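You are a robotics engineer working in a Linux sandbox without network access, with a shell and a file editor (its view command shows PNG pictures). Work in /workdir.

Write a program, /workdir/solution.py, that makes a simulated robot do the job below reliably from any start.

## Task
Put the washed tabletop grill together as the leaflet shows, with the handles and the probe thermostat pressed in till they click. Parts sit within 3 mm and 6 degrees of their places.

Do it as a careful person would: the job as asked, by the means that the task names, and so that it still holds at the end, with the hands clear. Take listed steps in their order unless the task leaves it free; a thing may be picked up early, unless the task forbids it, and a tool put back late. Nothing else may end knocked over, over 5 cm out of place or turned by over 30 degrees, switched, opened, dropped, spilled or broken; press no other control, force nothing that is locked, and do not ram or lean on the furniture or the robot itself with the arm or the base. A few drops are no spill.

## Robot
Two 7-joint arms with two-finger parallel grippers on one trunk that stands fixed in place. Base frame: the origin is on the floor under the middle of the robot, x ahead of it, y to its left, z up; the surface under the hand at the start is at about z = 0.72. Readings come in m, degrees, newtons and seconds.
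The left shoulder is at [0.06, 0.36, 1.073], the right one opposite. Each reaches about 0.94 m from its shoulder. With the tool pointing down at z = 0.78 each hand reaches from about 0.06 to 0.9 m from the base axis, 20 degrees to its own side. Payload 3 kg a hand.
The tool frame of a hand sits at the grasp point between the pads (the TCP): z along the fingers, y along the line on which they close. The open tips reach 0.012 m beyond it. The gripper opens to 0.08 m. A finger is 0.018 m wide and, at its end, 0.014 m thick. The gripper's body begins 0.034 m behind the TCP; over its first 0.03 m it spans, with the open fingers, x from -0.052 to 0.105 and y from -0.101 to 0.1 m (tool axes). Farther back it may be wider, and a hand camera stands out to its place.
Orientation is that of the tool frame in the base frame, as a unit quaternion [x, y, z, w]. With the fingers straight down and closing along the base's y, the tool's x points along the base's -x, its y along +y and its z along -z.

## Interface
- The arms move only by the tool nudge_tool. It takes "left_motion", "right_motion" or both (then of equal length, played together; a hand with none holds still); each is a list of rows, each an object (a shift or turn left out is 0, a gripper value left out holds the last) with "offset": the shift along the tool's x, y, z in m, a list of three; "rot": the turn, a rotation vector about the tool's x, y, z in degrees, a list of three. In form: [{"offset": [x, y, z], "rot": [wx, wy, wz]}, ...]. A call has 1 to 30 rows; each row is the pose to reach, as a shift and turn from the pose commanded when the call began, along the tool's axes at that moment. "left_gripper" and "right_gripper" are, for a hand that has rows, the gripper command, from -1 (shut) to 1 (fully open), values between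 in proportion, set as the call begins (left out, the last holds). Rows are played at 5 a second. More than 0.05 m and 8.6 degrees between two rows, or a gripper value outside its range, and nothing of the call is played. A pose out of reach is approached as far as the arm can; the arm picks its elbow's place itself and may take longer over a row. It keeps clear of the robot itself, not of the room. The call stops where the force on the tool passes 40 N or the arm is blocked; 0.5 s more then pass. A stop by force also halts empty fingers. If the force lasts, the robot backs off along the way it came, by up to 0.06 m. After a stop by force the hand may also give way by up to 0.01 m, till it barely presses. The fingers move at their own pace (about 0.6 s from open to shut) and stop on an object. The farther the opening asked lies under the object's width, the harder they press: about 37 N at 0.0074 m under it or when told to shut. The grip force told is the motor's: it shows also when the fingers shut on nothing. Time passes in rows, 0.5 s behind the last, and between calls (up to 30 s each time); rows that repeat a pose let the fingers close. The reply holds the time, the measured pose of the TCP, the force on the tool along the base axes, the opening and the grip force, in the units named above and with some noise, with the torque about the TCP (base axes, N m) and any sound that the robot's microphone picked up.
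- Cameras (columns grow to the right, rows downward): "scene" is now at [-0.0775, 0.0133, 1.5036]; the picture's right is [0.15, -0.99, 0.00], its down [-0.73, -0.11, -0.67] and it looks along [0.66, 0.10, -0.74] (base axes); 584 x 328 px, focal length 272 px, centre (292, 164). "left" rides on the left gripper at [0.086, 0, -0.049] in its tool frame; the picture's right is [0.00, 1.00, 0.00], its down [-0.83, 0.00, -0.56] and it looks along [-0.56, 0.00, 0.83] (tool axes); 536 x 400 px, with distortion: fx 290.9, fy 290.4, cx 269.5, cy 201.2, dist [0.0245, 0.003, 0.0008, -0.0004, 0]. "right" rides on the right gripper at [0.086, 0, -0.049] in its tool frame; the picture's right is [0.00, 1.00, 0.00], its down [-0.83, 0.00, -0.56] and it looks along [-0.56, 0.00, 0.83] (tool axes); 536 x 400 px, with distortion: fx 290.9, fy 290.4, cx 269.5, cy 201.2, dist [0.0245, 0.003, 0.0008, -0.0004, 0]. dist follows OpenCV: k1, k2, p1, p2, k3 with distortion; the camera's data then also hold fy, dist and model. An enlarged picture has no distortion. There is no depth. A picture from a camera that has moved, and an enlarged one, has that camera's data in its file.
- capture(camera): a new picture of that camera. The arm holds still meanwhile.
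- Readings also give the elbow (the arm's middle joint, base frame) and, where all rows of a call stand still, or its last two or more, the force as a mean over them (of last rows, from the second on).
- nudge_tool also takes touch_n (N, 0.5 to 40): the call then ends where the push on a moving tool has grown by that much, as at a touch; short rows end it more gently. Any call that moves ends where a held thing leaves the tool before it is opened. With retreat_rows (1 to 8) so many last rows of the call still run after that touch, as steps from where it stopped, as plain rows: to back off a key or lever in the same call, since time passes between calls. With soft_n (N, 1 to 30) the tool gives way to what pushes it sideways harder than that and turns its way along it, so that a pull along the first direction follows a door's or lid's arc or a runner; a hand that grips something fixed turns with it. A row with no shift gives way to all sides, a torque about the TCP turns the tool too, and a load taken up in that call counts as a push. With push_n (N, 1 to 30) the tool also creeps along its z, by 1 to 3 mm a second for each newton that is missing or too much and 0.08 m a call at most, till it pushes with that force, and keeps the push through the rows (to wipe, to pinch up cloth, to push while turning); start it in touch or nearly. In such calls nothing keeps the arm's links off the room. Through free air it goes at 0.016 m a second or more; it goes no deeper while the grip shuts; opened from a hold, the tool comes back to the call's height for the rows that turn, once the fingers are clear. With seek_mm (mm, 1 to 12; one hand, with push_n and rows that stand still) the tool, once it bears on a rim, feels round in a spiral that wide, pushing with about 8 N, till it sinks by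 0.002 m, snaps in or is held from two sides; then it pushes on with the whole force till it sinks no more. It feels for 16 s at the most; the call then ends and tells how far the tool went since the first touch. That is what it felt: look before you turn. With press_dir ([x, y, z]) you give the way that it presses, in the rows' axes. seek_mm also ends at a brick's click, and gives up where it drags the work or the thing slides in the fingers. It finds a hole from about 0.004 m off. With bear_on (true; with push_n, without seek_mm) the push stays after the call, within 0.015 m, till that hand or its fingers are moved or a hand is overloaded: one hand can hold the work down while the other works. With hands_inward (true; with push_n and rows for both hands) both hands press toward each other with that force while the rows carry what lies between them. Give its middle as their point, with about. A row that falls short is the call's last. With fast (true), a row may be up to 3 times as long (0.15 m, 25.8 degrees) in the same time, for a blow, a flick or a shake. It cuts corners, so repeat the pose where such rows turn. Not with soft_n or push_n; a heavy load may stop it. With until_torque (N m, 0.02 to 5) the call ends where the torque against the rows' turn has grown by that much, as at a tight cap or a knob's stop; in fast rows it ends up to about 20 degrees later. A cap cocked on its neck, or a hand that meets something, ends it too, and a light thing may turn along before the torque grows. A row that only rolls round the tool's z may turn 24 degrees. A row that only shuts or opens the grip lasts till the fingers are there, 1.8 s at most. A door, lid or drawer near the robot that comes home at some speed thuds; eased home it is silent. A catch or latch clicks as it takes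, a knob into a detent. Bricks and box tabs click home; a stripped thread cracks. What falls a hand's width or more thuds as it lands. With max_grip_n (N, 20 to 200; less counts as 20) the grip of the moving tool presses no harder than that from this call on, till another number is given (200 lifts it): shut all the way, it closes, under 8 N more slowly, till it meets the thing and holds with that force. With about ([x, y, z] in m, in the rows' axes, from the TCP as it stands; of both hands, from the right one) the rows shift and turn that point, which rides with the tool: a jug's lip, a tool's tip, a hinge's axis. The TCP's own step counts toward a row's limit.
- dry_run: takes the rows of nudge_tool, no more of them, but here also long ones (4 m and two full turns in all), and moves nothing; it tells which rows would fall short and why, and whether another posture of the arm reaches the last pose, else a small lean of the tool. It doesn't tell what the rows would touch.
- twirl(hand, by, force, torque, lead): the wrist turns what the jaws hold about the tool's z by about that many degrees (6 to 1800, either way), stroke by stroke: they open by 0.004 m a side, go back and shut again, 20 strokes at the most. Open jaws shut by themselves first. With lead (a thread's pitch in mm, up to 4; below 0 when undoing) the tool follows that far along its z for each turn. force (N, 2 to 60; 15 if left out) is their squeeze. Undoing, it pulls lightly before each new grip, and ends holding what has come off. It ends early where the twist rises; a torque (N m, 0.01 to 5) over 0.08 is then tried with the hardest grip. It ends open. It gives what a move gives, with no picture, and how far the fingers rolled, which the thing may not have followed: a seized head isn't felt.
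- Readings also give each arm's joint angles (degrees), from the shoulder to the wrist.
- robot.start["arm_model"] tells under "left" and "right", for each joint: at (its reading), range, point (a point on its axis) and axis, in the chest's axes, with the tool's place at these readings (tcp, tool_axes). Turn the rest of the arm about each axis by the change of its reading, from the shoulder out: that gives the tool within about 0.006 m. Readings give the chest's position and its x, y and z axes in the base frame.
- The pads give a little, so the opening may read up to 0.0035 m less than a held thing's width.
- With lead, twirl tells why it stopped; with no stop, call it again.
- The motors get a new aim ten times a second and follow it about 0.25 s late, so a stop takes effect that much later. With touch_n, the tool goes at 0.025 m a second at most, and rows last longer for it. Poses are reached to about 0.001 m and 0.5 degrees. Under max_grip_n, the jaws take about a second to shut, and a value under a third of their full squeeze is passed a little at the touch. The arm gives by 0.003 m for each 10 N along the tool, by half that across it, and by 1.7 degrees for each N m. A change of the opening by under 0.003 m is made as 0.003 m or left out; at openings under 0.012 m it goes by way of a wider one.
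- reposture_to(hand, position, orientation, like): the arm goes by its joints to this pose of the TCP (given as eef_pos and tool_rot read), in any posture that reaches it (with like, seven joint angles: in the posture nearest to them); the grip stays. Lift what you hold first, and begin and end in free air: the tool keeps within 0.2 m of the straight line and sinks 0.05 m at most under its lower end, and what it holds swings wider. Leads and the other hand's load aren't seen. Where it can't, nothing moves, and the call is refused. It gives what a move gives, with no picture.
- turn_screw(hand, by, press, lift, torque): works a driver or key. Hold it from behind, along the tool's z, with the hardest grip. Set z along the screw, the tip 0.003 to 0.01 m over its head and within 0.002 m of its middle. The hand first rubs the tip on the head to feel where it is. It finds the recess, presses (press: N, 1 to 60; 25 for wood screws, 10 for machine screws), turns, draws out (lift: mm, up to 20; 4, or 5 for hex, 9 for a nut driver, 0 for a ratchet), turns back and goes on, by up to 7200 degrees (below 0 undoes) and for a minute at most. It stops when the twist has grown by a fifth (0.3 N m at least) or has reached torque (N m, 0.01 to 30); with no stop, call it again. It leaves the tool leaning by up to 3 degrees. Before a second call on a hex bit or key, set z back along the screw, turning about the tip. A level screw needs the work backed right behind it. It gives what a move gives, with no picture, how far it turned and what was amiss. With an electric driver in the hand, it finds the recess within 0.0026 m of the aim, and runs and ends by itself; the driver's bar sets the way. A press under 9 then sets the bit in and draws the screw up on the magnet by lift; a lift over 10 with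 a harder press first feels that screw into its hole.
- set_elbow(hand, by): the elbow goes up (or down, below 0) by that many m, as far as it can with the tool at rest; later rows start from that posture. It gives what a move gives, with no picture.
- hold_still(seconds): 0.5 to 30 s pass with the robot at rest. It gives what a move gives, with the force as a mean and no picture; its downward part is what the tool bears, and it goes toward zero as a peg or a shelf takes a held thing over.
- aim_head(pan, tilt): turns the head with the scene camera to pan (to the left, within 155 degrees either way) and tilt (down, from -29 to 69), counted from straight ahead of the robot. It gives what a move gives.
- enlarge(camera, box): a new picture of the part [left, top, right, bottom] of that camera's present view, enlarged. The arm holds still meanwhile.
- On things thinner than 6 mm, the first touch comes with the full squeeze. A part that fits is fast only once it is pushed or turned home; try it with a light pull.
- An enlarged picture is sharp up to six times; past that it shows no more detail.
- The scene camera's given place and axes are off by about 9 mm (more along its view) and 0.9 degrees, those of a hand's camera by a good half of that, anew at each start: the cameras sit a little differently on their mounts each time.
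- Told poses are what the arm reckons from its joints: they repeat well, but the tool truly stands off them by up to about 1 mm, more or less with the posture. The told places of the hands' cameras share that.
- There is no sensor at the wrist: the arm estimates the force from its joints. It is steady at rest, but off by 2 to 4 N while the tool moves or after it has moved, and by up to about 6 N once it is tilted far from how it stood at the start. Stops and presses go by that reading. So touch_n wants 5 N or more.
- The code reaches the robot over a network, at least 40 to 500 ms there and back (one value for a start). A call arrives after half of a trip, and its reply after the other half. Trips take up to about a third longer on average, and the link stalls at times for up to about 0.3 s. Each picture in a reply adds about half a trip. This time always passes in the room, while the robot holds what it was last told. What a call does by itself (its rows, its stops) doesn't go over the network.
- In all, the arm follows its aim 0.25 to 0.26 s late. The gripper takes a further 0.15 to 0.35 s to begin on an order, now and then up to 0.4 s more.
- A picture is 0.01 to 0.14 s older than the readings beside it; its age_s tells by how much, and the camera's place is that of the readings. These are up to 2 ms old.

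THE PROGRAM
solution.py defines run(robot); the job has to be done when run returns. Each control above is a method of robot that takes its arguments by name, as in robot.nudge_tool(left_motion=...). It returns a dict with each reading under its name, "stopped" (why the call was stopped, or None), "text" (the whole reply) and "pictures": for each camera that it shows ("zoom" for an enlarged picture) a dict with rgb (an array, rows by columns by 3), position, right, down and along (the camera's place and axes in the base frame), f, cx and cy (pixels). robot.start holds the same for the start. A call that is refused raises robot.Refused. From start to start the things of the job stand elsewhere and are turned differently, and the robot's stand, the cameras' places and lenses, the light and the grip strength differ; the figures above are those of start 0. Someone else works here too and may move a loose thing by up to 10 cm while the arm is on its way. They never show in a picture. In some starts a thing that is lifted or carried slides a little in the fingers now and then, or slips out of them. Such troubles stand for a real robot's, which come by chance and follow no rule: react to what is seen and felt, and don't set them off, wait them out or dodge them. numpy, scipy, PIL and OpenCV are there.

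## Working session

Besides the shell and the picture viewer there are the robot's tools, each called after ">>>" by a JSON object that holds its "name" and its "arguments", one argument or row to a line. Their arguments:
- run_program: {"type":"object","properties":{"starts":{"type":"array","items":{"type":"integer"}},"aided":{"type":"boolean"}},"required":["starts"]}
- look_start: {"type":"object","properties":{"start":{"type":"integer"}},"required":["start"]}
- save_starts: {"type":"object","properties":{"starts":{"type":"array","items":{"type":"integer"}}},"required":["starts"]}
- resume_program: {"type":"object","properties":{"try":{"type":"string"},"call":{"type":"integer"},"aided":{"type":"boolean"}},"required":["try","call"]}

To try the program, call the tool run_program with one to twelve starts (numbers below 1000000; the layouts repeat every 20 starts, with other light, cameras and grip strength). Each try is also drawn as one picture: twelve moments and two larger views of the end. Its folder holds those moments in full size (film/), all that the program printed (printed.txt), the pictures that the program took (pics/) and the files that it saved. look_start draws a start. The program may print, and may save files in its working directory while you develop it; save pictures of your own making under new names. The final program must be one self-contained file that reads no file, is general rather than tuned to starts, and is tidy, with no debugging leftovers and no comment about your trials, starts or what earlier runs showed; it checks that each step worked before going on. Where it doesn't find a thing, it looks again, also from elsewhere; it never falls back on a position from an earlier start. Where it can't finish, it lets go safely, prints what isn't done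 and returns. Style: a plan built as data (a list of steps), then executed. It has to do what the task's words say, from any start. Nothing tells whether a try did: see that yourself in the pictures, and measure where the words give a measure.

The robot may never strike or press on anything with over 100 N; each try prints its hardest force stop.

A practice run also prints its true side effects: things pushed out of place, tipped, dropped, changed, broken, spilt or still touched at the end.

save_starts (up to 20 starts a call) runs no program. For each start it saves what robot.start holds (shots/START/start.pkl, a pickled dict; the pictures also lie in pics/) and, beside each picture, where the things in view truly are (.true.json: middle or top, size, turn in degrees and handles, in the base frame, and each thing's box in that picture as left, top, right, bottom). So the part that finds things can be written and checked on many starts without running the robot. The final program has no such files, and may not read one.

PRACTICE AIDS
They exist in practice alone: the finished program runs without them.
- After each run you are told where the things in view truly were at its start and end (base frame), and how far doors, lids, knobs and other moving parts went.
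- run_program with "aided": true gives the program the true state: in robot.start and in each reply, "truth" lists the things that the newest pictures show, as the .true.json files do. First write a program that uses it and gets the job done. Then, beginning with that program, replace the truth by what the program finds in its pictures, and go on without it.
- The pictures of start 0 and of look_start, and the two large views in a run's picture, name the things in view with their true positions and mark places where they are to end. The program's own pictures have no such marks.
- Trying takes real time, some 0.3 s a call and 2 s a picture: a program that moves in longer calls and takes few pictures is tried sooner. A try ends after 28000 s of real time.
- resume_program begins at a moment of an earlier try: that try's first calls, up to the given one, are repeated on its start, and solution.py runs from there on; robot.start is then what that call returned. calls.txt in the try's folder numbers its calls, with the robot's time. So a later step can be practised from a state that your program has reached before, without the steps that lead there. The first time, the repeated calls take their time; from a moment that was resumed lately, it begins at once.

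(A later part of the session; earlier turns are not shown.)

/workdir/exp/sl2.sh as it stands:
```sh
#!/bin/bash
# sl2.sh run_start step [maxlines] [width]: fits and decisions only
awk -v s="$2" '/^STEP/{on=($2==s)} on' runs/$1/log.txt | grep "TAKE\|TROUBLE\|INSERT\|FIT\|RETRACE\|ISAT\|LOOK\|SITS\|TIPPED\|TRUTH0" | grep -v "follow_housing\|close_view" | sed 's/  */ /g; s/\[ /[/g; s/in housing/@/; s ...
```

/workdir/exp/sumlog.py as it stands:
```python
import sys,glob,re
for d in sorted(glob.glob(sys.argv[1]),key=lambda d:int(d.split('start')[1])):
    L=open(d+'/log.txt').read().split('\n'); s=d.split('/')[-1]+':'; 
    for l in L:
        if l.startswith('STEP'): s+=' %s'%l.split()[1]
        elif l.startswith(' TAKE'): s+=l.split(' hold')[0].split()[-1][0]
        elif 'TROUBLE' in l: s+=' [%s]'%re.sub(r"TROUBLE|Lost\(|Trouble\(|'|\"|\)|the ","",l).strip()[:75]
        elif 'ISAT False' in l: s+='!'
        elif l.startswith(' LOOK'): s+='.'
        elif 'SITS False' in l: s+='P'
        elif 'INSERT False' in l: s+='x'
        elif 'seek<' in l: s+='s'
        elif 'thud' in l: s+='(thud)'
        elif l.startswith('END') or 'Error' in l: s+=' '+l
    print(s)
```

>>> {"name": "run_program", "arguments": {
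  "starts": [129,130,131,132,133,134,135,136,137,138,139,140]
}}

```text
start 129: the program ran to its end; ended at 945 s after 502 calls; force stops 0; side effects: none; picture: runs/026_start129/film.png
truly, at the start (base frame, m): grill housing middle [0.565, 0.215, 0.751], turned -90.0 degrees; cooking plate middle [0.481, 0.562, 0.739], turned -98.0 degrees; heat reflector middle [0.659, 0.538, 0.735], turned -98.0 degrees; insulator middle [0.55, 0.0, 0.739], turned -90.0 degrees; insulator middle [0.55, -0.043, 0.739], turned -90.0 degrees; insulator middle [0.531, -0.092, 0.739], turned 52.0 degrees; insulator middle [0.55, -0.129, 0.739], turned -90.0 degrees; heating element middle [0.686, -0.086, 0.737], turned -90.0 degrees; grease chute middle [0.55, -0.178, 0.739], turned -90.0 degrees; grease cup middle [0.454, -0.125, 0.739], turned -90.0 degrees; bun warmer middle [0.565, -0.232, 0.736], turned 0.0 degrees; long splash guard middle [0.758, 0.18, 0.759], turned -97.0 degrees; sloped splash guard middle [0.733, 0.183, 0.759], turned -97.0 degrees; sloped splash guard middle [0.708, 0.186, 0.759], turned -97.0 degrees; carrying handle middle [0.605, -0.032, 0.751], turned 0.0 degrees; carrying handle middle [0.605, -0.142, 0.751], turned 0.0 degrees
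truly, at the end (base frame, m): grill housing middle [0.566, 0.215, 0.751], turned -90.0 degrees; cooking plate middle [0.568, 0.216, 0.79], turned -90.0 degrees; heat reflector middle [0.567, 0.215, 0.767], turned -90.0 degrees; grease chute middle [0.478, 0.214, 0.771], turned -90.0 degrees; grease cup middle [0.493, 0.214, 0.743], turned -90.0 degrees; bun warmer middle [0.609, 0.215, 0.826], turned -90.0 degrees; long splash guard middle [0.657, 0.216, 0.799], turned -90.0 degrees; sloped splash guard middle [0.57, 0.343, 0.799], turned 0.0 degrees; sloped splash guard middle [0.571, 0.087, 0.799], turned 0.0 degrees; carrying handle middle [0.565, 0.368, 0.782], turned -90.0 degrees; carrying handle middle [0.567, 0.062, 0.782], turned -90.0 degrees; probe thermostat middle [0.45, 0.126, 0.748], turned -90.0 degrees; plate drying board middle [0.564, 0.551, 0.723], turned -98.0 degrees

start 130: the program ran to its end; ended at 874 s after 498 calls; force stops 0; side effects: none; picture: runs/026_start130/film.png
truly, at the start (base frame, m): grill housing middle [0.665, 0.165, 0.751], turned -90.0 degrees; cooking plate middle [0.595, 0.54, 0.739], turned -90.0 degrees; heat reflector middle [0.774, 0.539, 0.735], turned -90.0 degrees; insulator middle [0.65, -0.05, 0.739], turned -90.0 degrees; insulator middle [0.65, -0.093, 0.739], turned -90.0 degrees; insulator middle [0.665, -0.136, 0.739], turned -14.0 degrees; insulator middle [0.65, -0.179, 0.739], turned -90.0 degrees; heating element middle [0.832, -0.197, 0.734], turned -175.0 degrees; grease chute middle [0.65, -0.228, 0.739], turned -90.0 degrees; grease cup middle [0.533, -0.177, 0.739], turned 132.0 degrees; bun warmer middle [0.698, -0.337, 0.733], turned 156.0 degrees; long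 splash guard middle [0.861, 0.119, 0.759], turned -90.0 degrees; sloped splash guard middle [0.836, 0.119, 0.759], turned -90.0 degrees; sloped splash guard middle [0.811, 0.119, 0.759], turned -90.0 degrees; carrying handle middle [0.705, -0.082, 0.751], turned 0.0 degrees; carrying handle middle [0.705, -0.192, 0.751], turned 0.0 degrees
truly, at the end (base frame, m): grill housing middle [0.666, 0.165, 0.751], turned -90.0 degrees; cooking plate middle [0.666, 0.164, 0.79], turned -90.0 degrees; heat reflector middle [0.667, 0.165, 0.767], turned -90.0 degrees; insulator middle [0.721, 0.07, 0.773], turned 110.0 degrees; insulator middle [0.72, 0.26, 0.773], turned -138.0 degrees; insulator middle [0.61, 0.26, 0.773], turned 156.0 degrees; insulator middle [0.612, 0.069, 0.773], turned 35.0 degrees; heating element middle [0.667, 0.165, 0.771], turned -90.0 degrees; grease chute middle [0.577, 0.165, 0.771], turned -89.0 degrees; grease cup middle [0.593, 0.166, 0.743], turned -90.0 degrees; bun warmer middle [0.708, 0.165, 0.826], turned -90.0 degrees; long splash guard middle [0.757, 0.164, 0.799], turned -90.0 degrees; sloped splash guard middle [0.671, 0.292, 0.799], turned 0.0 degrees; sloped splash guard middle [0.671, 0.037, 0.799], turned 0.0 degrees; carrying handle middle [0.666, 0.318, 0.782], turned 90.0 degrees; carrying handle middle [0.666, 0.012, 0.782], turned -90.0 degrees

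start 131: the program ran to its end; ended at 1032 s after 577 calls; force stops 0; side effects: none; picture: runs/026_start131/film.png
truly, at the start (base frame, m): grill housing middle [0.665, 0.115, 0.751], turned -90.0 degrees; cooking plate middle [0.592, 0.535, 0.739], turned -111.0 degrees; heat reflector middle [0.786, 0.436, 0.735], turned -95.0 degrees; insulator middle [0.697, -0.113, 0.739], turned 45.0 degrees; insulator middle [0.746, -0.074, 0.733], turned 20.0 degrees; insulator middle [0.679, -0.195, 0.739], turned -89.0 degrees; insulator middle [0.68, -0.238, 0.739], turned -89.0 degrees; heating element middle [0.815, -0.193, 0.737], turned -89.0 degrees; grease chute middle [0.68, -0.287, 0.739], turned -89.0 degrees; grease cup middle [0.584, -0.235, 0.739], turned -89.0 degrees; bun warmer middle [0.696, -0.34, 0.736], turned 1.0 degrees; long splash guard middle [0.861, 0.062, 0.759], turned -96.0 degrees; sloped splash guard middle [0.836, 0.064, 0.759], turned -96.0 degrees; sloped splash guard middle [0.811, 0.067, 0.759], turned -96.0 degrees; carrying handle middle [0.734, -0.14, 0.751], turned 1.0 degrees; carrying handle middle [0.735, -0.25, 0.751], turned 1.0 degrees
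truly, at the end (base frame, m): grill housing middle [0.666, 0.115, 0.751], turned -90.0 degrees; cooking plate middle [0.666, 0.115, 0.79], turned -90.0 degrees; heat reflector middle [0.667, 0.114, 0.767], turned -89.0 degrees; insulator middle [0.72, 0.21, 0.773], turned 57.0 degrees; insulator middle [0.612, 0.019, 0.773], turned 143.0 degrees; heating element middle [0.667, 0.114, 0.771], turned -90.0 degrees; grease chute middle [0.576, 0.115, 0.771], turned -90.0 degrees; grease cup middle [0.593, 0.113, 0.743], turned -90.0 degrees; bun warmer middle [0.709, 0.116, 0.826], turned -90.0 degrees; long splash guard middle [0.757, 0.115, 0.799], turned -90.0 degrees; sloped splash guard middle [0.672, 0.242, 0.799], turned 0.0 degrees; sloped splash guard middle [0.672, -0.013, 0.799], turned 0.0 degrees; carrying handle middle [0.667, -0.038, 0.782], turned -90.0 degrees; carrying handle middle [0.665, 0.268, 0.782], turned 90.0 degrees; probe thermostat middle [0.55, 0.026, 0.748], turned -90.0 degrees; plate drying board middle [0.69, 0.446, 0.723], turned -95.0 degrees

start 132: the program ran to its end; ended at 1022 s after 548 calls; force stops 0; side effects: none; picture: runs/026_start132/film.png
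truly, at the start (base frame, m): grill housing middle [0.615, 0.115, 0.751], turned -90.0 degrees; cooking plate middle [0.531, 0.475, 0.739], turned -94.0 degrees; heat reflector middle [0.71, 0.463, 0.735], turned -94.0 degrees; insulator middle [0.592, -0.123, 0.739], turned -90.0 degrees; insulator middle [0.573, -0.07, 0.728], turned 177.0 degrees; insulator middle [0.481, -0.045, 0.733], turned -165.0 degrees; insulator middle [0.625, -0.161, 0.739], turned -11.0 degrees; heating element middle [0.754, -0.186, 0.737], turned -86.0 degrees; grease chute middle [0.625, -0.288, 0.739], turned -86.0 degrees; grease cup middle [0.526, -0.242, 0.739], turned -86.0 degrees; bun warmer middle [0.644, -0.341, 0.736], turned 4.0 degrees; long splash guard middle [0.808, 0.134, 0.759], turned -95.0 degrees; sloped splash guard middle [0.783, 0.136, 0.759], turned -95.0 degrees; sloped splash guard middle [0.758, 0.138, 0.759], turned -95.0 degrees; carrying handle middle [0.67, -0.139, 0.751], turned 4.0 degrees; carrying handle middle [0.677, -0.249, 0.751], turned 4.0 degrees
truly, at the end (base frame, m): grill housing middle [0.616, 0.115, 0.751], turned -90.0 degrees; cooking plate middle [0.615, 0.115, 0.79], turned -89.0 degrees; heat reflector middle [0.616, 0.114, 0.767], turned -89.0 degrees; insulator middle [0.562, 0.019, 0.773], turned 98.0 degrees; insulator middle [0.669, 0.21, 0.773], turned -159.0 degrees; heating element middle [0.617, 0.114, 0.771], turned -90.0 degrees; grease chute middle [0.527, 0.115, 0.771], turned -90.0 degrees; grease cup middle [0.542, 0.114, 0.743], turned -90.0 degrees; bun warmer middle [0.658, 0.117, 0.826], turned 90.0 degrees; long splash guard middle [0.706, 0.114, 0.799], turned -90.0 degrees; sloped splash guard middle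 [0.62, 0.243, 0.799], turned 0.0 degrees; sloped splash guard middle [0.621, -0.012, 0.799], turned 0.0 degrees; carrying handle middle [0.615, 0.268, 0.782], turned -90.0 degrees; carrying handle middle [0.617, -0.038, 0.782], turned -89.0 degrees; probe thermostat middle [0.499, 0.026, 0.748], turned -90.0 degrees; plate drying board middle [0.614, 0.47, 0.723], turned -94.0 degrees

start 133: the program ran to its end; ended at 1046 s after 530 calls; force stops 0; side effects: none; picture: runs/026_start133/film.png
truly, at the start (base frame, m): grill housing middle [0.515, 0.215, 0.751], turned -90.0 degrees; cooking plate middle [0.39, 0.621, 0.738], turned 84.0 degrees; heat reflector middle [0.626, 0.54, 0.735], turned -79.0 degrees; insulator middle [0.457, -0.206, 0.739], turned -45.0 degrees; insulator middle [0.515, -0.014, 0.739], turned -145.0 degrees; insulator middle [0.415, -0.196, 0.739], turned 72.0 degrees; insulator middle [0.606, -0.197, 0.739], turned 167.0 degrees; heating element middle [0.636, -0.086, 0.737], turned -90.0 degrees; grease chute middle [0.527, -0.223, 0.739], turned -58.0 degrees; grease cup middle [0.404, -0.125, 0.739], turned -90.0 degrees; bun warmer middle [0.492, -0.323, 0.73], turned -166.0 degrees; long splash guard middle [0.71, 0.233, 0.759], turned -89.0 degrees; sloped splash guard middle [0.685, 0.232, 0.759], turned -89.0 degrees; sloped splash guard middle [0.66, 0.232, 0.759], turned -89.0 degrees; carrying handle middle [0.555, -0.032, 0.751], turned 0.0 degrees; carrying handle middle [0.555, -0.142, 0.751], turned 0.0 degrees
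truly, at the end (base frame, m): grill housing middle [0.515, 0.215, 0.751], turned -90.0 degrees; cooking plate middle [0.516, 0.215, 0.79], turned -90.0 degrees; heat reflector middle [0.516, 0.216, 0.767], turned -90.0 degrees; insulator middle [0.57, 0.31, 0.773], turned 154.0 degrees; heating element middle [0.514, 0.214, 0.771], turned -89.0 degrees; grease chute middle [0.426, 0.215, 0.771], turned -90.0 degrees; grease cup middle [0.442, 0.214, 0.743], turned -90.0 degrees; bun warmer middle [0.558, 0.215, 0.826], turned -90.0 degrees; long splash guard middle [0.606, 0.215, 0.799], turned -90.0 degrees; sloped splash guard middle [0.519, 0.343, 0.799], turned 0.0 degrees; sloped splash guard middle [0.521, 0.088, 0.799], turned 0.0 degrees; carrying handle middle [0.515, 0.368, 0.782], turned 90.0 degrees; carrying handle middle [0.515, 0.062, 0.782], turned -90.0 degrees; probe thermostat middle [0.398, 0.127, 0.748], turned -90.0 degrees; plate drying board middle [0.508, 0.54, 0.723], turned -92.0 degrees

start 134: the program ran to its end; ended at 1139 s after 580 calls; force stops 0; side effects: none; picture: runs/026_start134/film.png
truly, at the start (base frame, m): grill housing middle [0.665, 0.115, 0.751], turned -90.0 degrees; cooking plate middle [0.618, 0.492, 0.739], turned -90.0 degrees; heat reflector middle [0.797, 0.492, 0.735], turned -90.0 degrees; insulator middle [0.591, -0.071, 0.733], turned -86.0 degrees; insulator middle [0.65, -0.143, 0.739], turned -90.0 degrees; insulator middle [0.609, -0.308, 0.739], turned -169.0 degrees; insulator middle [0.724, -0.313, 0.739], turned -69.0 degrees; heating element middle [0.786, -0.186, 0.737], turned -90.0 degrees; grease chute middle [0.54, -0.307, 0.739], turned -136.0 degrees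; grease cup middle [0.554, -0.225, 0.739], turned -90.0 degrees; bun warmer middle [0.671, -0.379, 0.733], turned -176.0 degrees; long splash guard middle [0.863, 0.122, 0.759], turned -90.0 degrees; sloped splash guard middle [0.838, 0.122, 0.759], turned -90.0 degrees; sloped splash guard middle [0.813, 0.122, 0.759], turned -90.0 degrees; carrying handle middle [0.705, -0.132, 0.751], turned 0.0 degrees; carrying handle middle [0.705, -0.242, 0.751], turned 0.0 degrees
truly, at the end (base frame, m): grill housing middle [0.665, 0.115, 0.751], turned -90.0 degrees; cooking plate middle [0.665, 0.116, 0.79], turned -89.0 degrees; heat reflector middle [0.664, 0.116, 0.767], turned -90.0 degrees; heating element middle [0.667, 0.113, 0.771], turned -90.0 degrees; grease chute middle [0.577, 0.115, 0.771], turned -90.0 degrees; grease cup middle [0.592, 0.114, 0.743], turned -90.0 degrees; bun warmer middle [0.709, 0.115, 0.826], turned 90.0 degrees; long splash guard middle [0.756, 0.115, 0.799], turned -90.0 degrees; sloped splash guard middle [0.671, 0.242, 0.799], turned 0.0 degrees; sloped splash guard middle [0.672, -0.013, 0.799], turned 0.0 degrees; carrying handle middle [0.665, 0.268, 0.782], turned -90.0 degrees; carrying handle middle [0.666, -0.038, 0.782], turned -90.0 degrees; probe thermostat middle [0.549, 0.026, 0.748], turned -90.0 degrees; plate drying board middle [0.701, 0.492, 0.723], turned -90.0 degrees

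start 135: the program ran to its end; ended at 1300 s after 458 calls; force stops 0; side effects: none; picture: runs/026_start135/film.png
truly, at the start (base frame, m): grill housing middle [0.665, 0.265, 0.751], turned -90.0 degrees; cooking plate middle [0.611, 0.642, 0.739], turned -95.0 degrees; heat reflector middle [0.789, 0.628, 0.735], turned -95.0 degrees; insulator middle [0.627, 0.051, 0.739], turned 140.0 degrees; insulator middle [0.636, -0.037, 0.739], turned 98.0 degrees; insulator middle [0.67, -0.039, 0.739], turned -100.0 degrees; insulator middle [0.657, -0.079, 0.739], turned -86.0 degrees; heating element middle [0.84, -0.138, 0.734], turned 94.0 degrees; grease chute middle [0.66, -0.128, 0.739], turned -86.0 degrees; grease cup middle [0.561, -0.082, 0.739], turned -86.0 degrees; bun warmer middle [0.653, -0.243, 0.733], turned -151.0 degrees; long splash guard middle [0.853, 0.307, 0.759], turned -88.0 degrees; sloped splash guard middle [0.828, 0.306, 0.759], turned -88.0 degrees; sloped splash guard middle [0.803, 0.306, 0.759], turned -88.0 degrees; carrying handle middle [0.705, 0.022, 0.751], turned 4.0 degrees; carrying handle middle [0.713, -0.088, 0.751], turned 4.0 degrees
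truly, at the end (base frame, m): grill housing middle [0.665, 0.265, 0.751], turned -90.0 degrees; cooking plate middle [0.611, 0.642, 0.739], turned -95.0 degrees; heat reflector middle [0.665, 0.266, 0.767], turned -90.0 degrees; insulator middle [0.61, 0.171, 0.773], turned 53.0 degrees; insulator middle [0.72, 0.36, 0.773], turned -70.0 degrees; insulator middle [0.72, 0.171, 0.773], turned 166.0 degrees; insulator middle [0.61, 0.36, 0.773], turned -90.0 degrees; heating element middle [0.561, 0.154, 0.772], turned -105.0 degrees; grease chute middle [0.575, 0.266, 0.771], turned -90.0 degrees; grease cup middle [0.561, -0.082, 0.739], turned -86.0 degrees; bun warmer middle [0.653, -0.243, 0.733], turned -151.0 degrees; long splash guard middle [0.853, 0.307, 0.759], turned -88.0 degrees; sloped splash guard middle [0.828, 0.306, 0.759], turned -88.0 degrees; sloped splash guard middle [0.803, 0.306, 0.759], turned -88.0 degrees; carrying handle middle [0.705, 0.022, 0.751], turned 4.0 degrees; carrying handle middle [0.713, -0.088, 0.751], turned 4.0 degrees
Stopped, since no heating element is to be found. Not done: heating element, cooking plate, carrying handle, carrying handle, sloped splash guard, sloped splash guard, long splash guard, bun warmer, probe thermostat, grease cup.

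start 136: the program ran to its end; ended at 1075 s after 526 calls; force stops 0; side effects: none; picture: runs/026_start136/film.png
truly, at the start (base frame, m): grill housing middle [0.665, 0.165, 0.751], turned -90.0 degrees; cooking plate middle [0.582, 0.527, 0.739], turned -83.0 degrees; heat reflector middle [0.76, 0.55, 0.735], turned -83.0 degrees; insulator middle [0.669, -0.025, 0.733], turned -168.0 degrees; insulator middle [0.637, -0.108, 0.739], turned 44.0 degrees; insulator middle [0.648, -0.143, 0.739], turned -91.0 degrees; insulator middle [0.647, -0.186, 0.739], turned -91.0 degrees; heating element middle [0.784, -0.144, 0.737], turned -91.0 degrees; grease chute middle [0.647, -0.235, 0.739], turned -91.0 degrees; grease cup middle [0.538, -0.181, 0.739], turned 54.0 degrees; bun warmer middle [0.594, -0.317, 0.733], turned -179.0 degrees; long splash guard middle [0.861, 0.158, 0.759], turned -88.0 degrees; sloped splash guard middle [0.836, 0.158, 0.759], turned -88.0 degrees; sloped splash guard middle [0.811, 0.157, 0.759], turned -88.0 degrees; carrying handle middle [0.704, -0.09, 0.751], turned -1.0 degrees; carrying handle middle [0.702, -0.2, 0.751], turned -1.0 degrees
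truly, at the end (base frame, m): grill housing middle [0.665, 0.165, 0.751], turned -90.0 degrees; cooking plate middle [0.665, 0.165, 0.79], turned -90.0 degrees; heat reflector middle [0.666, 0.166, 0.767], turned -90.0 degrees; heating element middle [0.666, 0.164, 0.771], turned -90.0 degrees; grease chute middle [0.576, 0.165, 0.771], turned -90.0 degrees; grease cup middle [0.592, 0.164, 0.743], turned -90.0 degrees; bun warmer middle [0.708, 0.165, 0.826], turned 90.0 degrees; long splash guard middle [0.756, 0.165, 0.799], turned -90.0 degrees; sloped splash guard middle [0.67, 0.292, 0.799], turned 0.0 degrees; sloped splash guard middle [0.67, 0.037, 0.799], turned 0.0 degrees; carrying handle middle [0.665, 0.318, 0.782], turned -90.0 degrees; carrying handle middle [0.665, 0.012, 0.782], turned -90.0 degrees; probe thermostat middle [0.548, 0.077, 0.748], turned -90.0 degrees; plate drying board middle [0.664, 0.538, 0.723], turned -83.0 degrees

start 137: the program ran to its end; ended at 1085 s after 606 calls; force stops 0; side effects: none; picture: runs/026_start137/film.png
truly, at the start (base frame, m): grill housing middle [0.515, 0.215, 0.751], turned -90.0 degrees; cooking plate middle [0.417, 0.545, 0.739], turned -84.0 degrees; heat reflector middle [0.595, 0.564, 0.735], turned -84.0 degrees; insulator middle [0.498, -0.027, 0.739], turned 67.0 degrees; insulator middle [0.417, 0.025, 0.733], turned -120.0 degrees; insulator middle [0.506, -0.098, 0.739], turned -90.0 degrees; insulator middle [0.506, -0.141, 0.739], turned -90.0 degrees; heating element middle [0.684, -0.146, 0.737], turned -100.0 degrees; grease chute middle [0.506, -0.19, 0.739], turned -90.0 degrees; grease cup middle [0.407, -0.15, 0.739], turned -173.0 degrees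; bun warmer middle [0.463, -0.298, 0.73], turned -20.0 degrees; long splash guard middle [0.714, 0.167, 0.759], turned -94.0 degrees; sloped splash guard middle [0.689, 0.169, 0.759], turned -94.0 degrees; sloped splash guard middle [0.664, 0.17, 0.759], turned -94.0 degrees; carrying handle middle [0.56, -0.044, 0.751], turned 0.0 degrees; carrying handle middle [0.561, -0.154, 0.751], turned 0.0 degrees
truly, at the end (base frame, m): grill housing middle [0.515, 0.215, 0.751], turned -90.0 degrees; cooking plate middle [0.515, 0.216, 0.79], turned -90.0 degrees; heat reflector middle [0.516, 0.215, 0.767], turned -90.0 degrees; heating element middle [0.516, 0.215, 0.771], turned -90.0 degrees; grease chute middle [0.426, 0.215, 0.771], turned -89.0 degrees; grease cup middle [0.441, 0.215, 0.743], turned -90.0 degrees; bun warmer middle [0.56, 0.217, 0.826], turned -90.0 degrees; long splash guard middle [0.606, 0.215, 0.799], turned -90.0 degrees; sloped splash guard middle [0.519, 0.342, 0.799], turned 0.0 degrees; sloped splash guard middle [0.52, 0.087, 0.799], turned 0.0 degrees; carrying handle middle [0.514, 0.368, 0.782], turned -90.0 degrees; carrying handle middle [0.515, 0.062, 0.782], turned -90.0 degrees; probe thermostat middle [0.398, 0.127, 0.748], turned -90.0 degrees; plate drying board middle [0.5, 0.554, 0.723], turned -84.0 degrees

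start 138: the program ran to its end; ended at 902 s after 489 calls; force stops 0; side effects: none; picture: runs/026_start138/film.png
truly, at the start (base frame, m): grill housing middle [0.565, 0.065, 0.751], turned -90.0 degrees; cooking plate middle [0.511, 0.422, 0.739], turned -86.0 degrees; heat reflector middle [0.689, 0.434, 0.735], turned -86.0 degrees; insulator middle [0.435, -0.108, 0.733], turned -154.0 degrees; insulator middle [0.55, -0.193, 0.739], turned -90.0 degrees; insulator middle [0.55, -0.236, 0.739], turned -90.0 degrees; insulator middle [0.557, -0.177, 0.739], turned 101.0 degrees; heating element middle [0.703, -0.248, 0.737], turned -98.0 degrees; grease chute middle [0.55, -0.328, 0.739], turned -90.0 degrees; grease cup middle [0.454, -0.275, 0.739], turned -90.0 degrees; bun warmer middle [0.565, -0.382, 0.736], turned 0.0 degrees; long splash guard middle [0.747, 0.022, 0.759], turned -93.0 degrees; sloped splash guard middle [0.722, 0.024, 0.759], turned -93.0 degrees; sloped splash guard middle [0.697, 0.025, 0.759], turned -93.0 degrees; carrying handle middle [0.605, -0.182, 0.751], turned 0.0 degrees; carrying handle middle [0.605, -0.292, 0.751], turned 0.0 degrees
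truly, at the end (base frame, m): grill housing middle [0.565, 0.065, 0.751], turned -90.0 degrees; cooking plate middle [0.566, 0.063, 0.79], turned -90.0 degrees; heat reflector middle [0.567, 0.065, 0.767], turned -90.0 degrees; insulator middle [0.621, 0.16, 0.773], turned 7.0 degrees; insulator middle [0.509, 0.16, 0.773], turned 56.0 degrees; heating element middle [0.565, 0.064, 0.771], turned -90.0 degrees; grease chute middle [0.475, 0.065, 0.771], turned -90.0 degrees; grease cup middle [0.492, 0.064, 0.743], turned -90.0 degrees; bun warmer middle [0.607, 0.064, 0.826], turned 90.0 degrees; long splash guard middle [0.656, 0.066, 0.799], turned -90.0 degrees; sloped splash guard middle [0.57, 0.192, 0.799], turned 0.0 degrees; sloped splash guard middle [0.57, -0.063, 0.799], turned 0.0 degrees; carrying handle middle [0.565, 0.218, 0.782], turned 90.0 degrees; carrying handle middle [0.565, -0.088, 0.782], turned -90.0 degrees; probe thermostat middle [0.448, -0.023, 0.748], turned -90.0 degrees; plate drying board middle [0.594, 0.428, 0.723], turned -86.0 degrees

start 139: the program ran to its end; ended at 1092 s after 592 calls; force stops 0; side effects: none; picture: runs/026_start139/film.png
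truly, at the start (base frame, m): grill housing middle [0.665, 0.065, 0.751], turned -90.0 degrees; cooking plate middle [0.581, 0.407, 0.739], turned -83.0 degrees; heat reflector middle [0.758, 0.43, 0.735], turned -83.0 degrees; insulator middle [0.661, -0.151, 0.739], turned -85.0 degrees; insulator middle [0.664, -0.194, 0.739], turned -85.0 degrees; insulator middle [0.604, -0.362, 0.739], turned -36.0 degrees; insulator middle [0.672, -0.279, 0.739], turned -85.0 degrees; heating element middle [0.803, -0.225, 0.737], turned -85.0 degrees; grease chute middle [0.676, -0.328, 0.739], turned -85.0 degrees; grease cup middle [0.575, -0.269, 0.739], turned 13.0 degrees; bun warmer middle [0.739, -0.417, 0.73], turned -170.0 degrees; long splash guard middle [0.866, 0.082, 0.759], turned -89.0 degrees; sloped splash guard middle [0.841, 0.082, 0.759], turned -89.0 degrees; sloped splash guard middle [0.816, 0.081, 0.759], turned -89.0 degrees; carrying handle middle [0.718, -0.178, 0.751], turned 5.0 degrees; carrying handle middle [0.727, -0.288, 0.751], turned 5.0 degrees
truly, at the end (base frame, m): grill housing middle [0.665, 0.065, 0.751], turned -90.0 degrees; cooking plate middle [0.664, 0.064, 0.79], turned -90.0 degrees; heat reflector middle [0.666, 0.064, 0.767], turned -90.0 degrees; insulator middle [0.609, 0.16, 0.773], turned 122.0 degrees; insulator middle [0.719, 0.16, 0.773], turned 11.0 degrees; insulator middle [0.72, -0.03, 0.773], turned 112.0 degrees; heating element middle [0.667, 0.065, 0.771], turned -90.0 degrees; grease chute middle [0.576, 0.065, 0.771], turned -90.0 degrees; grease cup middle [0.592, 0.065, 0.743], turned -90.0 degrees; bun warmer middle [0.708, 0.065, 0.826], turned -90.0 degrees; long splash guard middle [0.755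, 0.065, 0.799], turned -90.0 degrees; sloped splash guard middle [0.671, 0.192, 0.799], turned 0.0 degrees; sloped splash guard middle [0.671, -0.063, 0.799], turned 0.0 degrees; carrying handle middle [0.665, 0.218, 0.782], turned 90.0 degrees; carrying handle middle [0.666, -0.088, 0.782], turned -90.0 degrees; probe thermostat middle [0.549, -0.024, 0.748], turned -90.0 degrees

start 140: the program ran to its end; ended at 925 s after 520 calls; force stops 0; side effects: none; picture: runs/026_start140/film.png
truly, at the start (base frame, m): grill housing middle [0.615, 0.265, 0.751], turned -90.0 degrees; cooking plate middle [0.516, 0.624, 0.739], turned -91.0 degrees; heat reflector middle [0.695, 0.62, 0.735], turned -91.0 degrees; insulator middle [0.482, 0.105, 0.733], turned -153.0 degrees; insulator middle [0.6, 0.007, 0.739], turned -90.0 degrees; insulator middle [0.6, -0.036, 0.739], turned -90.0 degrees; insulator middle [0.6, -0.079, 0.739], turned -90.0 degrees; heating element middle [0.736, -0.035, 0.737], turned -90.0 degrees; grease chute middle [0.6, -0.128, 0.739], turned -90.0 degrees; grease cup middle [0.505, -0.075, 0.739], turned -90.0 degrees; bun warmer middle [0.685, -0.242, 0.733], turned 174.0 degrees; long splash guard middle [0.802, 0.27, 0.759], turned -96.0 degrees; sloped splash guard middle [0.777, 0.272, 0.759], turned -96.0 degrees; sloped splash guard middle [0.752, 0.274, 0.759], turned -96.0 degrees; carrying handle middle [0.655, 0.018, 0.751], turned 0.0 degrees; carrying handle middle [0.655, -0.092, 0.751], turned 0.0 degrees
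truly, at the end (base frame, m): grill housing middle [0.615, 0.265, 0.751], turned -90.0 degrees; cooking plate middle [0.615, 0.265, 0.79], turned -90.0 degrees; heat reflector middle [0.616, 0.265, 0.767], turned -90.0 degrees; insulator middle [0.56, 0.17, 0.773], turned 53.0 degrees; insulator middle [0.67, 0.36, 0.773], turned -130.0 degrees; heating element middle [0.615, 0.265, 0.771], turned -89.0 degrees; grease chute middle [0.527, 0.264, 0.771], turned -90.0 degrees; grease cup middle [0.542, 0.265, 0.743], turned -90.0 degrees; bun warmer middle [0.657, 0.265, 0.826], turned 90.0 degrees; long splash guard middle [0.706, 0.265, 0.799], turned -90.0 degrees; sloped splash guard middle [0.62, 0.393, 0.799], turned 0.0 degrees; sloped splash guard middle [0.62, 0.138, 0.799], turned 0.0 degrees; carrying handle middle [0.615, 0.112, 0.782], turned -90.0 degrees; carrying handle middle [0.615, 0.418, 0.782], turned 90.0 degrees; probe thermostat middle [0.498, 0.177, 0.748], turned -90.0 degrees; plate drying board middle [0.599, 0.622, 0.723], turned -91.0 degrees
```

```bash
cd /workdir && python3 exp/sumlog.py 'runs/026_*' | cut -c1-260; exp/sl2.sh 026_start135 6 50 190
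```

```text
026_start129: 0r 1l 2l 3r 4l 5r 6r 7l 8l 9r 10lx 11l 12l.. 13r 14r 15r.... END t 945 real 1571 calls 502
026_start130: 0r 1l 2l 3l 4l 5r 6r 7l 8l 9r 10l 11l 12l.. 13r 14r 15r.... END t 874 real 1576 calls 498
026_start131: 0r 1l 2l 3r 4r 5r 6r 7l 8r [carrying handle slipped out of fingers call 242]rl 9r 10l 11l 12lx.. 13r 14lx 15lx.... END t 1032 real 1712 calls 577
026_start132: 0r 1l [heat reflector is not where it was call 68]l 2l 3r 4l 5rrr 6r 7l 8l 9r 10l 11l 12l.. 13r 14l 15l!.... END t 1022 real 1732 calls 548
026_start133: 0r 1l 2l 3r 4l 5l 6r 7l 8l 9r 10l 11l 12l.. 13r 14rx 15lr.... END t 1045 real 1670 calls 530
026_start134: 0r 1l [heat reflector slipped out of fingers call 84]l 2l 3r 4l 5r 6r 7l 8l 9r 10l 11l 12l!!l.. 13r 14lxx 15l.... END t 1139 real 1827 calls 580
026_start135: 0l 1l 2l 3l 4l 5l 6r [heating element slipped out of fingers call 202] [(choose no heating element is to be found call 287] [(choose no heating element is to be found call 374] [(choose no heating element is to be found call 456] END t 1299 real 
026_start136: 0r 1l [heat reflector slipped out of fingers call 85]l 2l 3l 4l 5r 6r 7l 8l 9r 10l 11l 12l.. 13r 14r 15r.... END t 1074 real 1787 calls 526
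026_start137: 0r 1l 2l 3r 4l 5r 6r 7l 8l 9r 10l 11l 12l.. 13l [bun warmer is not where it was call 402]l!!l!!l 14rxx 15r.P.... END t 1085 real 1791 calls 606
026_start138: 0r 1l 2l 3l 4l 5r 6r 7l 8r 9rs 10l 11r 12l.. 13r 14l 15l.... END t 901 real 1587 calls 489
026_start139: 0r 1l 2l 3r 4r 5r 6r 7l! 8rl 9r 10l 11l 12l.. 13r 14l [probe thermostat is not where it was call 463]llx 15r.... END t 1092 real 1805 calls 592
026_start140: 0l 1l 2l 3l 4l 5r 6r 7l 8l 9r 10l 11l 12l.. 13l 14r 15r [grease cup is not where it was call 450]r.... END t 925 real 1650 calls 520
 TAKE heating element right hold 1 slack -11 at [169.3 -328.4 6.4 0.1 3.9 -175.8] to [-152.9 -182.2 0. 0. -0. 0. ]
 f084_take_element 0.92/332 [-1.3 2.3 0. 0.3 -0.1 0.1] @ [170.8 -330.5 6.3 -0.1 3.5 -175.7]
 TROUBLE Lost('the heating element slipped out of the fingers') call 202
 RETRACE 1 heating element last [-152.8 -182.2 80.9 -0.2 0. 0.3] -> [] 67s
 f086_examine_element 0.06/576 0.05/291 0.06/288 [-4.5 10.9 -11.1 4.7 -1.4 -1. ] @ [144.4 -437.9 -7. 3.3 2. 119.4]
 f087_examine_element 0.17/680 0.23/356 0.09/324 [11.7 9.9 -15.1 0.9 -0.4 -1.1] @ [137.2 -423.4 -10.9 0. -1.4 119.3]
 TROUBLE(choose) Trouble('no heating element is to be found') call 287
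 RETRACE 2 heating element last [-152.8 -182.2 80.9 -0.2 0. 0.3] -> [] 71s
 f088_examine_element 0.07/650 0.09/307 0.04/336 [-3.9 -1.4 4.1 -1.5 -0.3 -0.4] @ [159.8 -429.2 8.1 -1.3 -3.5 119.6]
 f089_examine_element 0.12/682 0.13/332 0.11/349 [17.3 -2. -0. -4.4 -9.2 0.7] @ [149.8 -410.5 4.2 6.2 -12. 120.4]
 f090_examine_element 0.11/407 0.11/196 0.12/204 [-7.9 0.5 7.3 -2.1 -0.3 -1.3] @ [6.4 448.7 9.8 1.6 -3.9 174.4]
 f091_examine_element 0.10/593 0.14/281 0.07/310 [-9.2 10.5 10.4 -2.3 -5.1 0.8] @ [7. 438.6 12.8 9. -4.5 176.1]
 TROUBLE(choose) Trouble('no heating element is to be found') call 374
 RETRACE 3 heating element last [-152.8 -182.2 80.9 -0.2 0. 0.3] -> [] 53s
 TROUBLE(choose) Trouble('no heating element is to be found') call 456
```

```bash
cd /workdir && ls runs/026_start135 | head -5; ls runs/026_start135/rt* ; sed -n 190,204p runs/026_start135/calls.txt | cut -c1-200; cat exp/rt.py; cat src/h_planning.py
```

```text
calls.txt
f001_calibrate_?.jpg
f001_calibrate_?.pkl
f002_calibrate_?.jpg
f002_calibrate_?.pkl
runs/026_start135/rt01.jpg
runs/026_start135/rt01.pkl
runs/026_start135/rt02.jpg
runs/026_start135/rt02.pkl
runs/026_start135/rt03.jpg
runs/026_start135/rt03.pkl
190 431.8 s enlarge
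191 440.8 s nudge_tool
192 444.8 s nudge_tool
193 444.9 s enlarge
194 445.3 s enlarge
195 446.9 s nudge_tool
196 449.2 s nudge_tool
197 451.7 s nudge_tool
198 453.5 s nudge_tool
199 456.2 s nudge_tool
200 458.5 s nudge_tool
201 463.2 s nudge_tool
202 466.9 s nudge_tool
203 467.0 s enlarge
204 469.0 s nudge_tool
from exp.refit import *
from exp.plan1 import from_state
import time
def load_rt(f):
    d=pickle.load(open(f,'rb')); pickle.dump(d['state'],open('/tmp/_start%s/s.pkl'%f.split('start')[1].split('/')[0],'wb')) if os.makedirs('/tmp/_start%s'%f.split('start')[1].split('/')[0],exist_ok=True) is None else 0
    job=from_state('/tmp/_start%s/s.pkl'%f.split('start')[1].split('/')[0]); K={k.name:k for k in KINDS}; B=job.bench
    B.haunts=[(K[n],p,None) for n,p in d['haunts']]; part=Part(K[d['kind']],d['last']); B.lost=[part]; views=[unpack(p) for p in d['views']]
    vs=[views[:2],views[2:]]; job.inspect=lambda *a,**k: vs.pop(0)
    return job,part,views
import os
if __name__=='__main__':
    job,part,views=load_rt(sys.argv[1]); B=job.bench; kind=part.kind; levels=B.levels_at(part.middle); print(levels,len(views))
    for nm,fs in(('fallen',B.fallen(part,views,levels+[20])),('cand',B.candidates(kind,views[:2],levels))):
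        for f in sorted(fs,key=lambda f:-f.score)[:4]: g=B.polish(kind,f.pose,views); print(nm,'%.2f %.2f a%.2f'%(f.score,g.score,g.all_round),rel(B.housing,f.pose),B.plausible(kind,g.pose,views),has_tone(kind,g.pose,views,B.bodies()))
# ------------------------------------------------------------------------------------------------------- planning

@dataclass
class Move:
    """One pick and place. The twins are the turns of the part under which the hold is meant at either end."""
    arm: Arm
    hold: Hold
    pick_twin: np.ndarray
    slack: float
    place: Place
    place_twin: np.ndarray

    @property
    def target(self):
        """The pose, in the housing's frame, at which the part arrives."""
        return self.place.pose @ self.place_twin @ self.hold.tip()


BACK_OFF = mm(z=-55)
SPOTS = [(-153, -110, 0), (-153, 0, 0), (-153, 110, 0), (-40, 340, 6), (-60, -330, 4), (90, -330, 4), (0, -480, 4)]


def ways_to_hold(bench, arms, part, pose, clear, slacks):
    """For each arm and hold that can be at a part with this pose: the cost, the twin and the slack that do best."""
    below = [(TOP, shift(*pose[:2, 3], apply(pose, part.kind.shape.frame)[:, 2].min())), *bench.stands]
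    found = {}
    for arm, hold in itertools.product(arms, part.kind.holds):
        choices = []
        for twin, slack in itertools.product(part.kind.twins, slacks):
            tool = pose @ twin @ hold.pose @ turn(x=slack)
            if tool[2, 2] < -0.4 and abs(tool[2, 1]) < 0.45:
                choices.append((arm.strain(tool) + (slack / 4) ** 2 / 2, tool, twin, slack))
        for cost, tool, twin, slack in sorted(choices, key=lambda choice: choice[0]):
            if cost >= found.get((arm, hold), [np.inf])[0]:
                break
            fingers = finger_shape(hold.opening)
            tipped = pose @ twin @ hold.tip() @ inv(pose @ twin) @ tool
            hands = [(shape, at) for shape in (fingers, PALM) for at in (tool, tool @ mm(z=-15), tool @ mm(z=-30))]
            hands += [(PALM, tipped)] * bool(hold.hang)
            if clear[2] == 0:
                hands += [(PALM, mm(*np.multiply(clear, share)) @ tool) for share in (0.25, 0.5, 0.75, 1)]
                hands += [(fingers, mm(*clear) @ tool), (part.kind.shape, mm(*clear) @ pose)]
            room = min(bench.room(hands, part, 5 * MM), room_between([(fingers, tool)], below) + 2 * MM) / MM
            if room > 0.3:
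                cost += (5 - room) * 0.6 + arm.strain(tool @ BACK_OFF) / 2
                cost += arm.strain(mm(*clear) @ tipped) * (2 if hold.hang else 0.5)
                if cost < found.get((arm, hold), [np.inf])[0]:
                    found[arm, hold] = cost, twin, slack
    return found


def stops_for(bench, part):
    """Free places where a part may be set down for another hold or for the other arm."""
    def is_free(stop):
        lifts = [stop.clear] if stop.drop or stop.wall else [stop.clear, (0, 0, 7)]
        return bench.room([(shape, mm(*lift) @ bench.housing @ stop.pose) for lift in lifts], part) > 4 * MM

    kind, shape = part.kind, part.kind.shape
    stops, poses = [], []
    if kind is HANDLE:
        stops = [Place(mm(0, y, 38), drop=6, guided=3.5) for y in (153, -153)]
    if kind is SIDE_GUARD:
        stops = [slot(mm(5, 129 * side, 44), -side) for side in (1, -1)]
    if kind is INSULATOR:
        poses += [bench.housing @ mm(-89, y, 62) for y in (70, -70)]
        poses += [bench.table @ mm(*spot) @ kind.rests[1] for spot in ((-165, -160, 0), (-165, 160, 0), (60, 350, 6))]
    elif not kind.sway:
        rest = shift(*-apply(kind.rests[-1], shape.middle)[:2]) @ kind.rests[-1]
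        poses += [bench.table @ mm(*spot) @ yaw @ rest for spot in SPOTS for yaw in turns(0, 90, 180, 270)]
        if part.place is None and (rest[2, 2] > 0.9 or lean(part.pose) > 45):
            here = shift(*part.middle)
            poses += [here @ yaw @ inv(here) @ part.pose for yaw in turns(*range(30, 360, 30))]
    stops += [Place(inv(bench.housing) @ pose, guided=9, exact=kind is INSULATOR) for pose in poses
              if room_between([(shape, pose)], bench.holders + bench.stands) > 12 * MM]
    return list(filter(is_free, stops))


def plan_moves(bench, arms, part, seat, stops):
    """The cheapest moves that bring a part to its seat, if need be by way of up to three stops, and their cost."""
    @functools.cache
    def placing(place):
        return ways_to_hold(bench, arms, part, mm(z=place.drop) @ bench.housing @ place.pose, place.clear, [0])

    def cheapest(sources, place):
        options = [(np.inf, [])]
        for cost, moves, picking in sources:
            for (arm, hold), (pick_cost, pick_twin, slack) in picking.items():
                if (arm, hold) in placing(place):
                    place_cost, place_twin, _ = placing(place)[arm, hold]
                    options.append((cost + 4 + hold.cost + pick_cost + place_cost,
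                                    moves + [Move(arm, hold, pick_twin, slack, place, place_twin)]))
        return min(options, key=lambda option: option[0])

    misses = bench.misses_at(part)
    picking = ways_to_hold(bench, arms, part, part.pose, (0, 0, 40), part.kind.slack)
    sources = [(0, [], {way: (cost + 6 * misses.count(way), *rest) for way, (cost, *rest) in picking.items()})]
    best = cheapest(sources, seat)
    for enough in (20, 45, 90):
        if best[0] > enough:
            sources = [(*cheapest(sources, stop), placing(stop)) for stop in stops]
            best = min(best, cheapest(sources, seat), key=lambda option: option[0])
    return best


def plan_room(bench, arms, part, seat, other):
    """The move that takes another part out of the way between a part and its seat, or None if none helps."""
    def helps(pose):
        trial = copy.copy(bench)
        trial.parts = [each for each in bench.parts if each is not other] + [Part(other.kind, pose)]
        return plan_moves(trial, arms, part, seat, stops_for(trial, part))[0] < np.inf

    if not helps(shift(z=1.0) @ other.pose):
        return None
    plans = sorted((plan_moves(bench, arms, other, stop, []) for stop in stops_for(bench, other)), key=lambda p: p[0])
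    moves = [moves[0] for _, moves in plans if moves]
    return next((move for move in moves if helps(bench.housing @ move.place.pose)), None)
```

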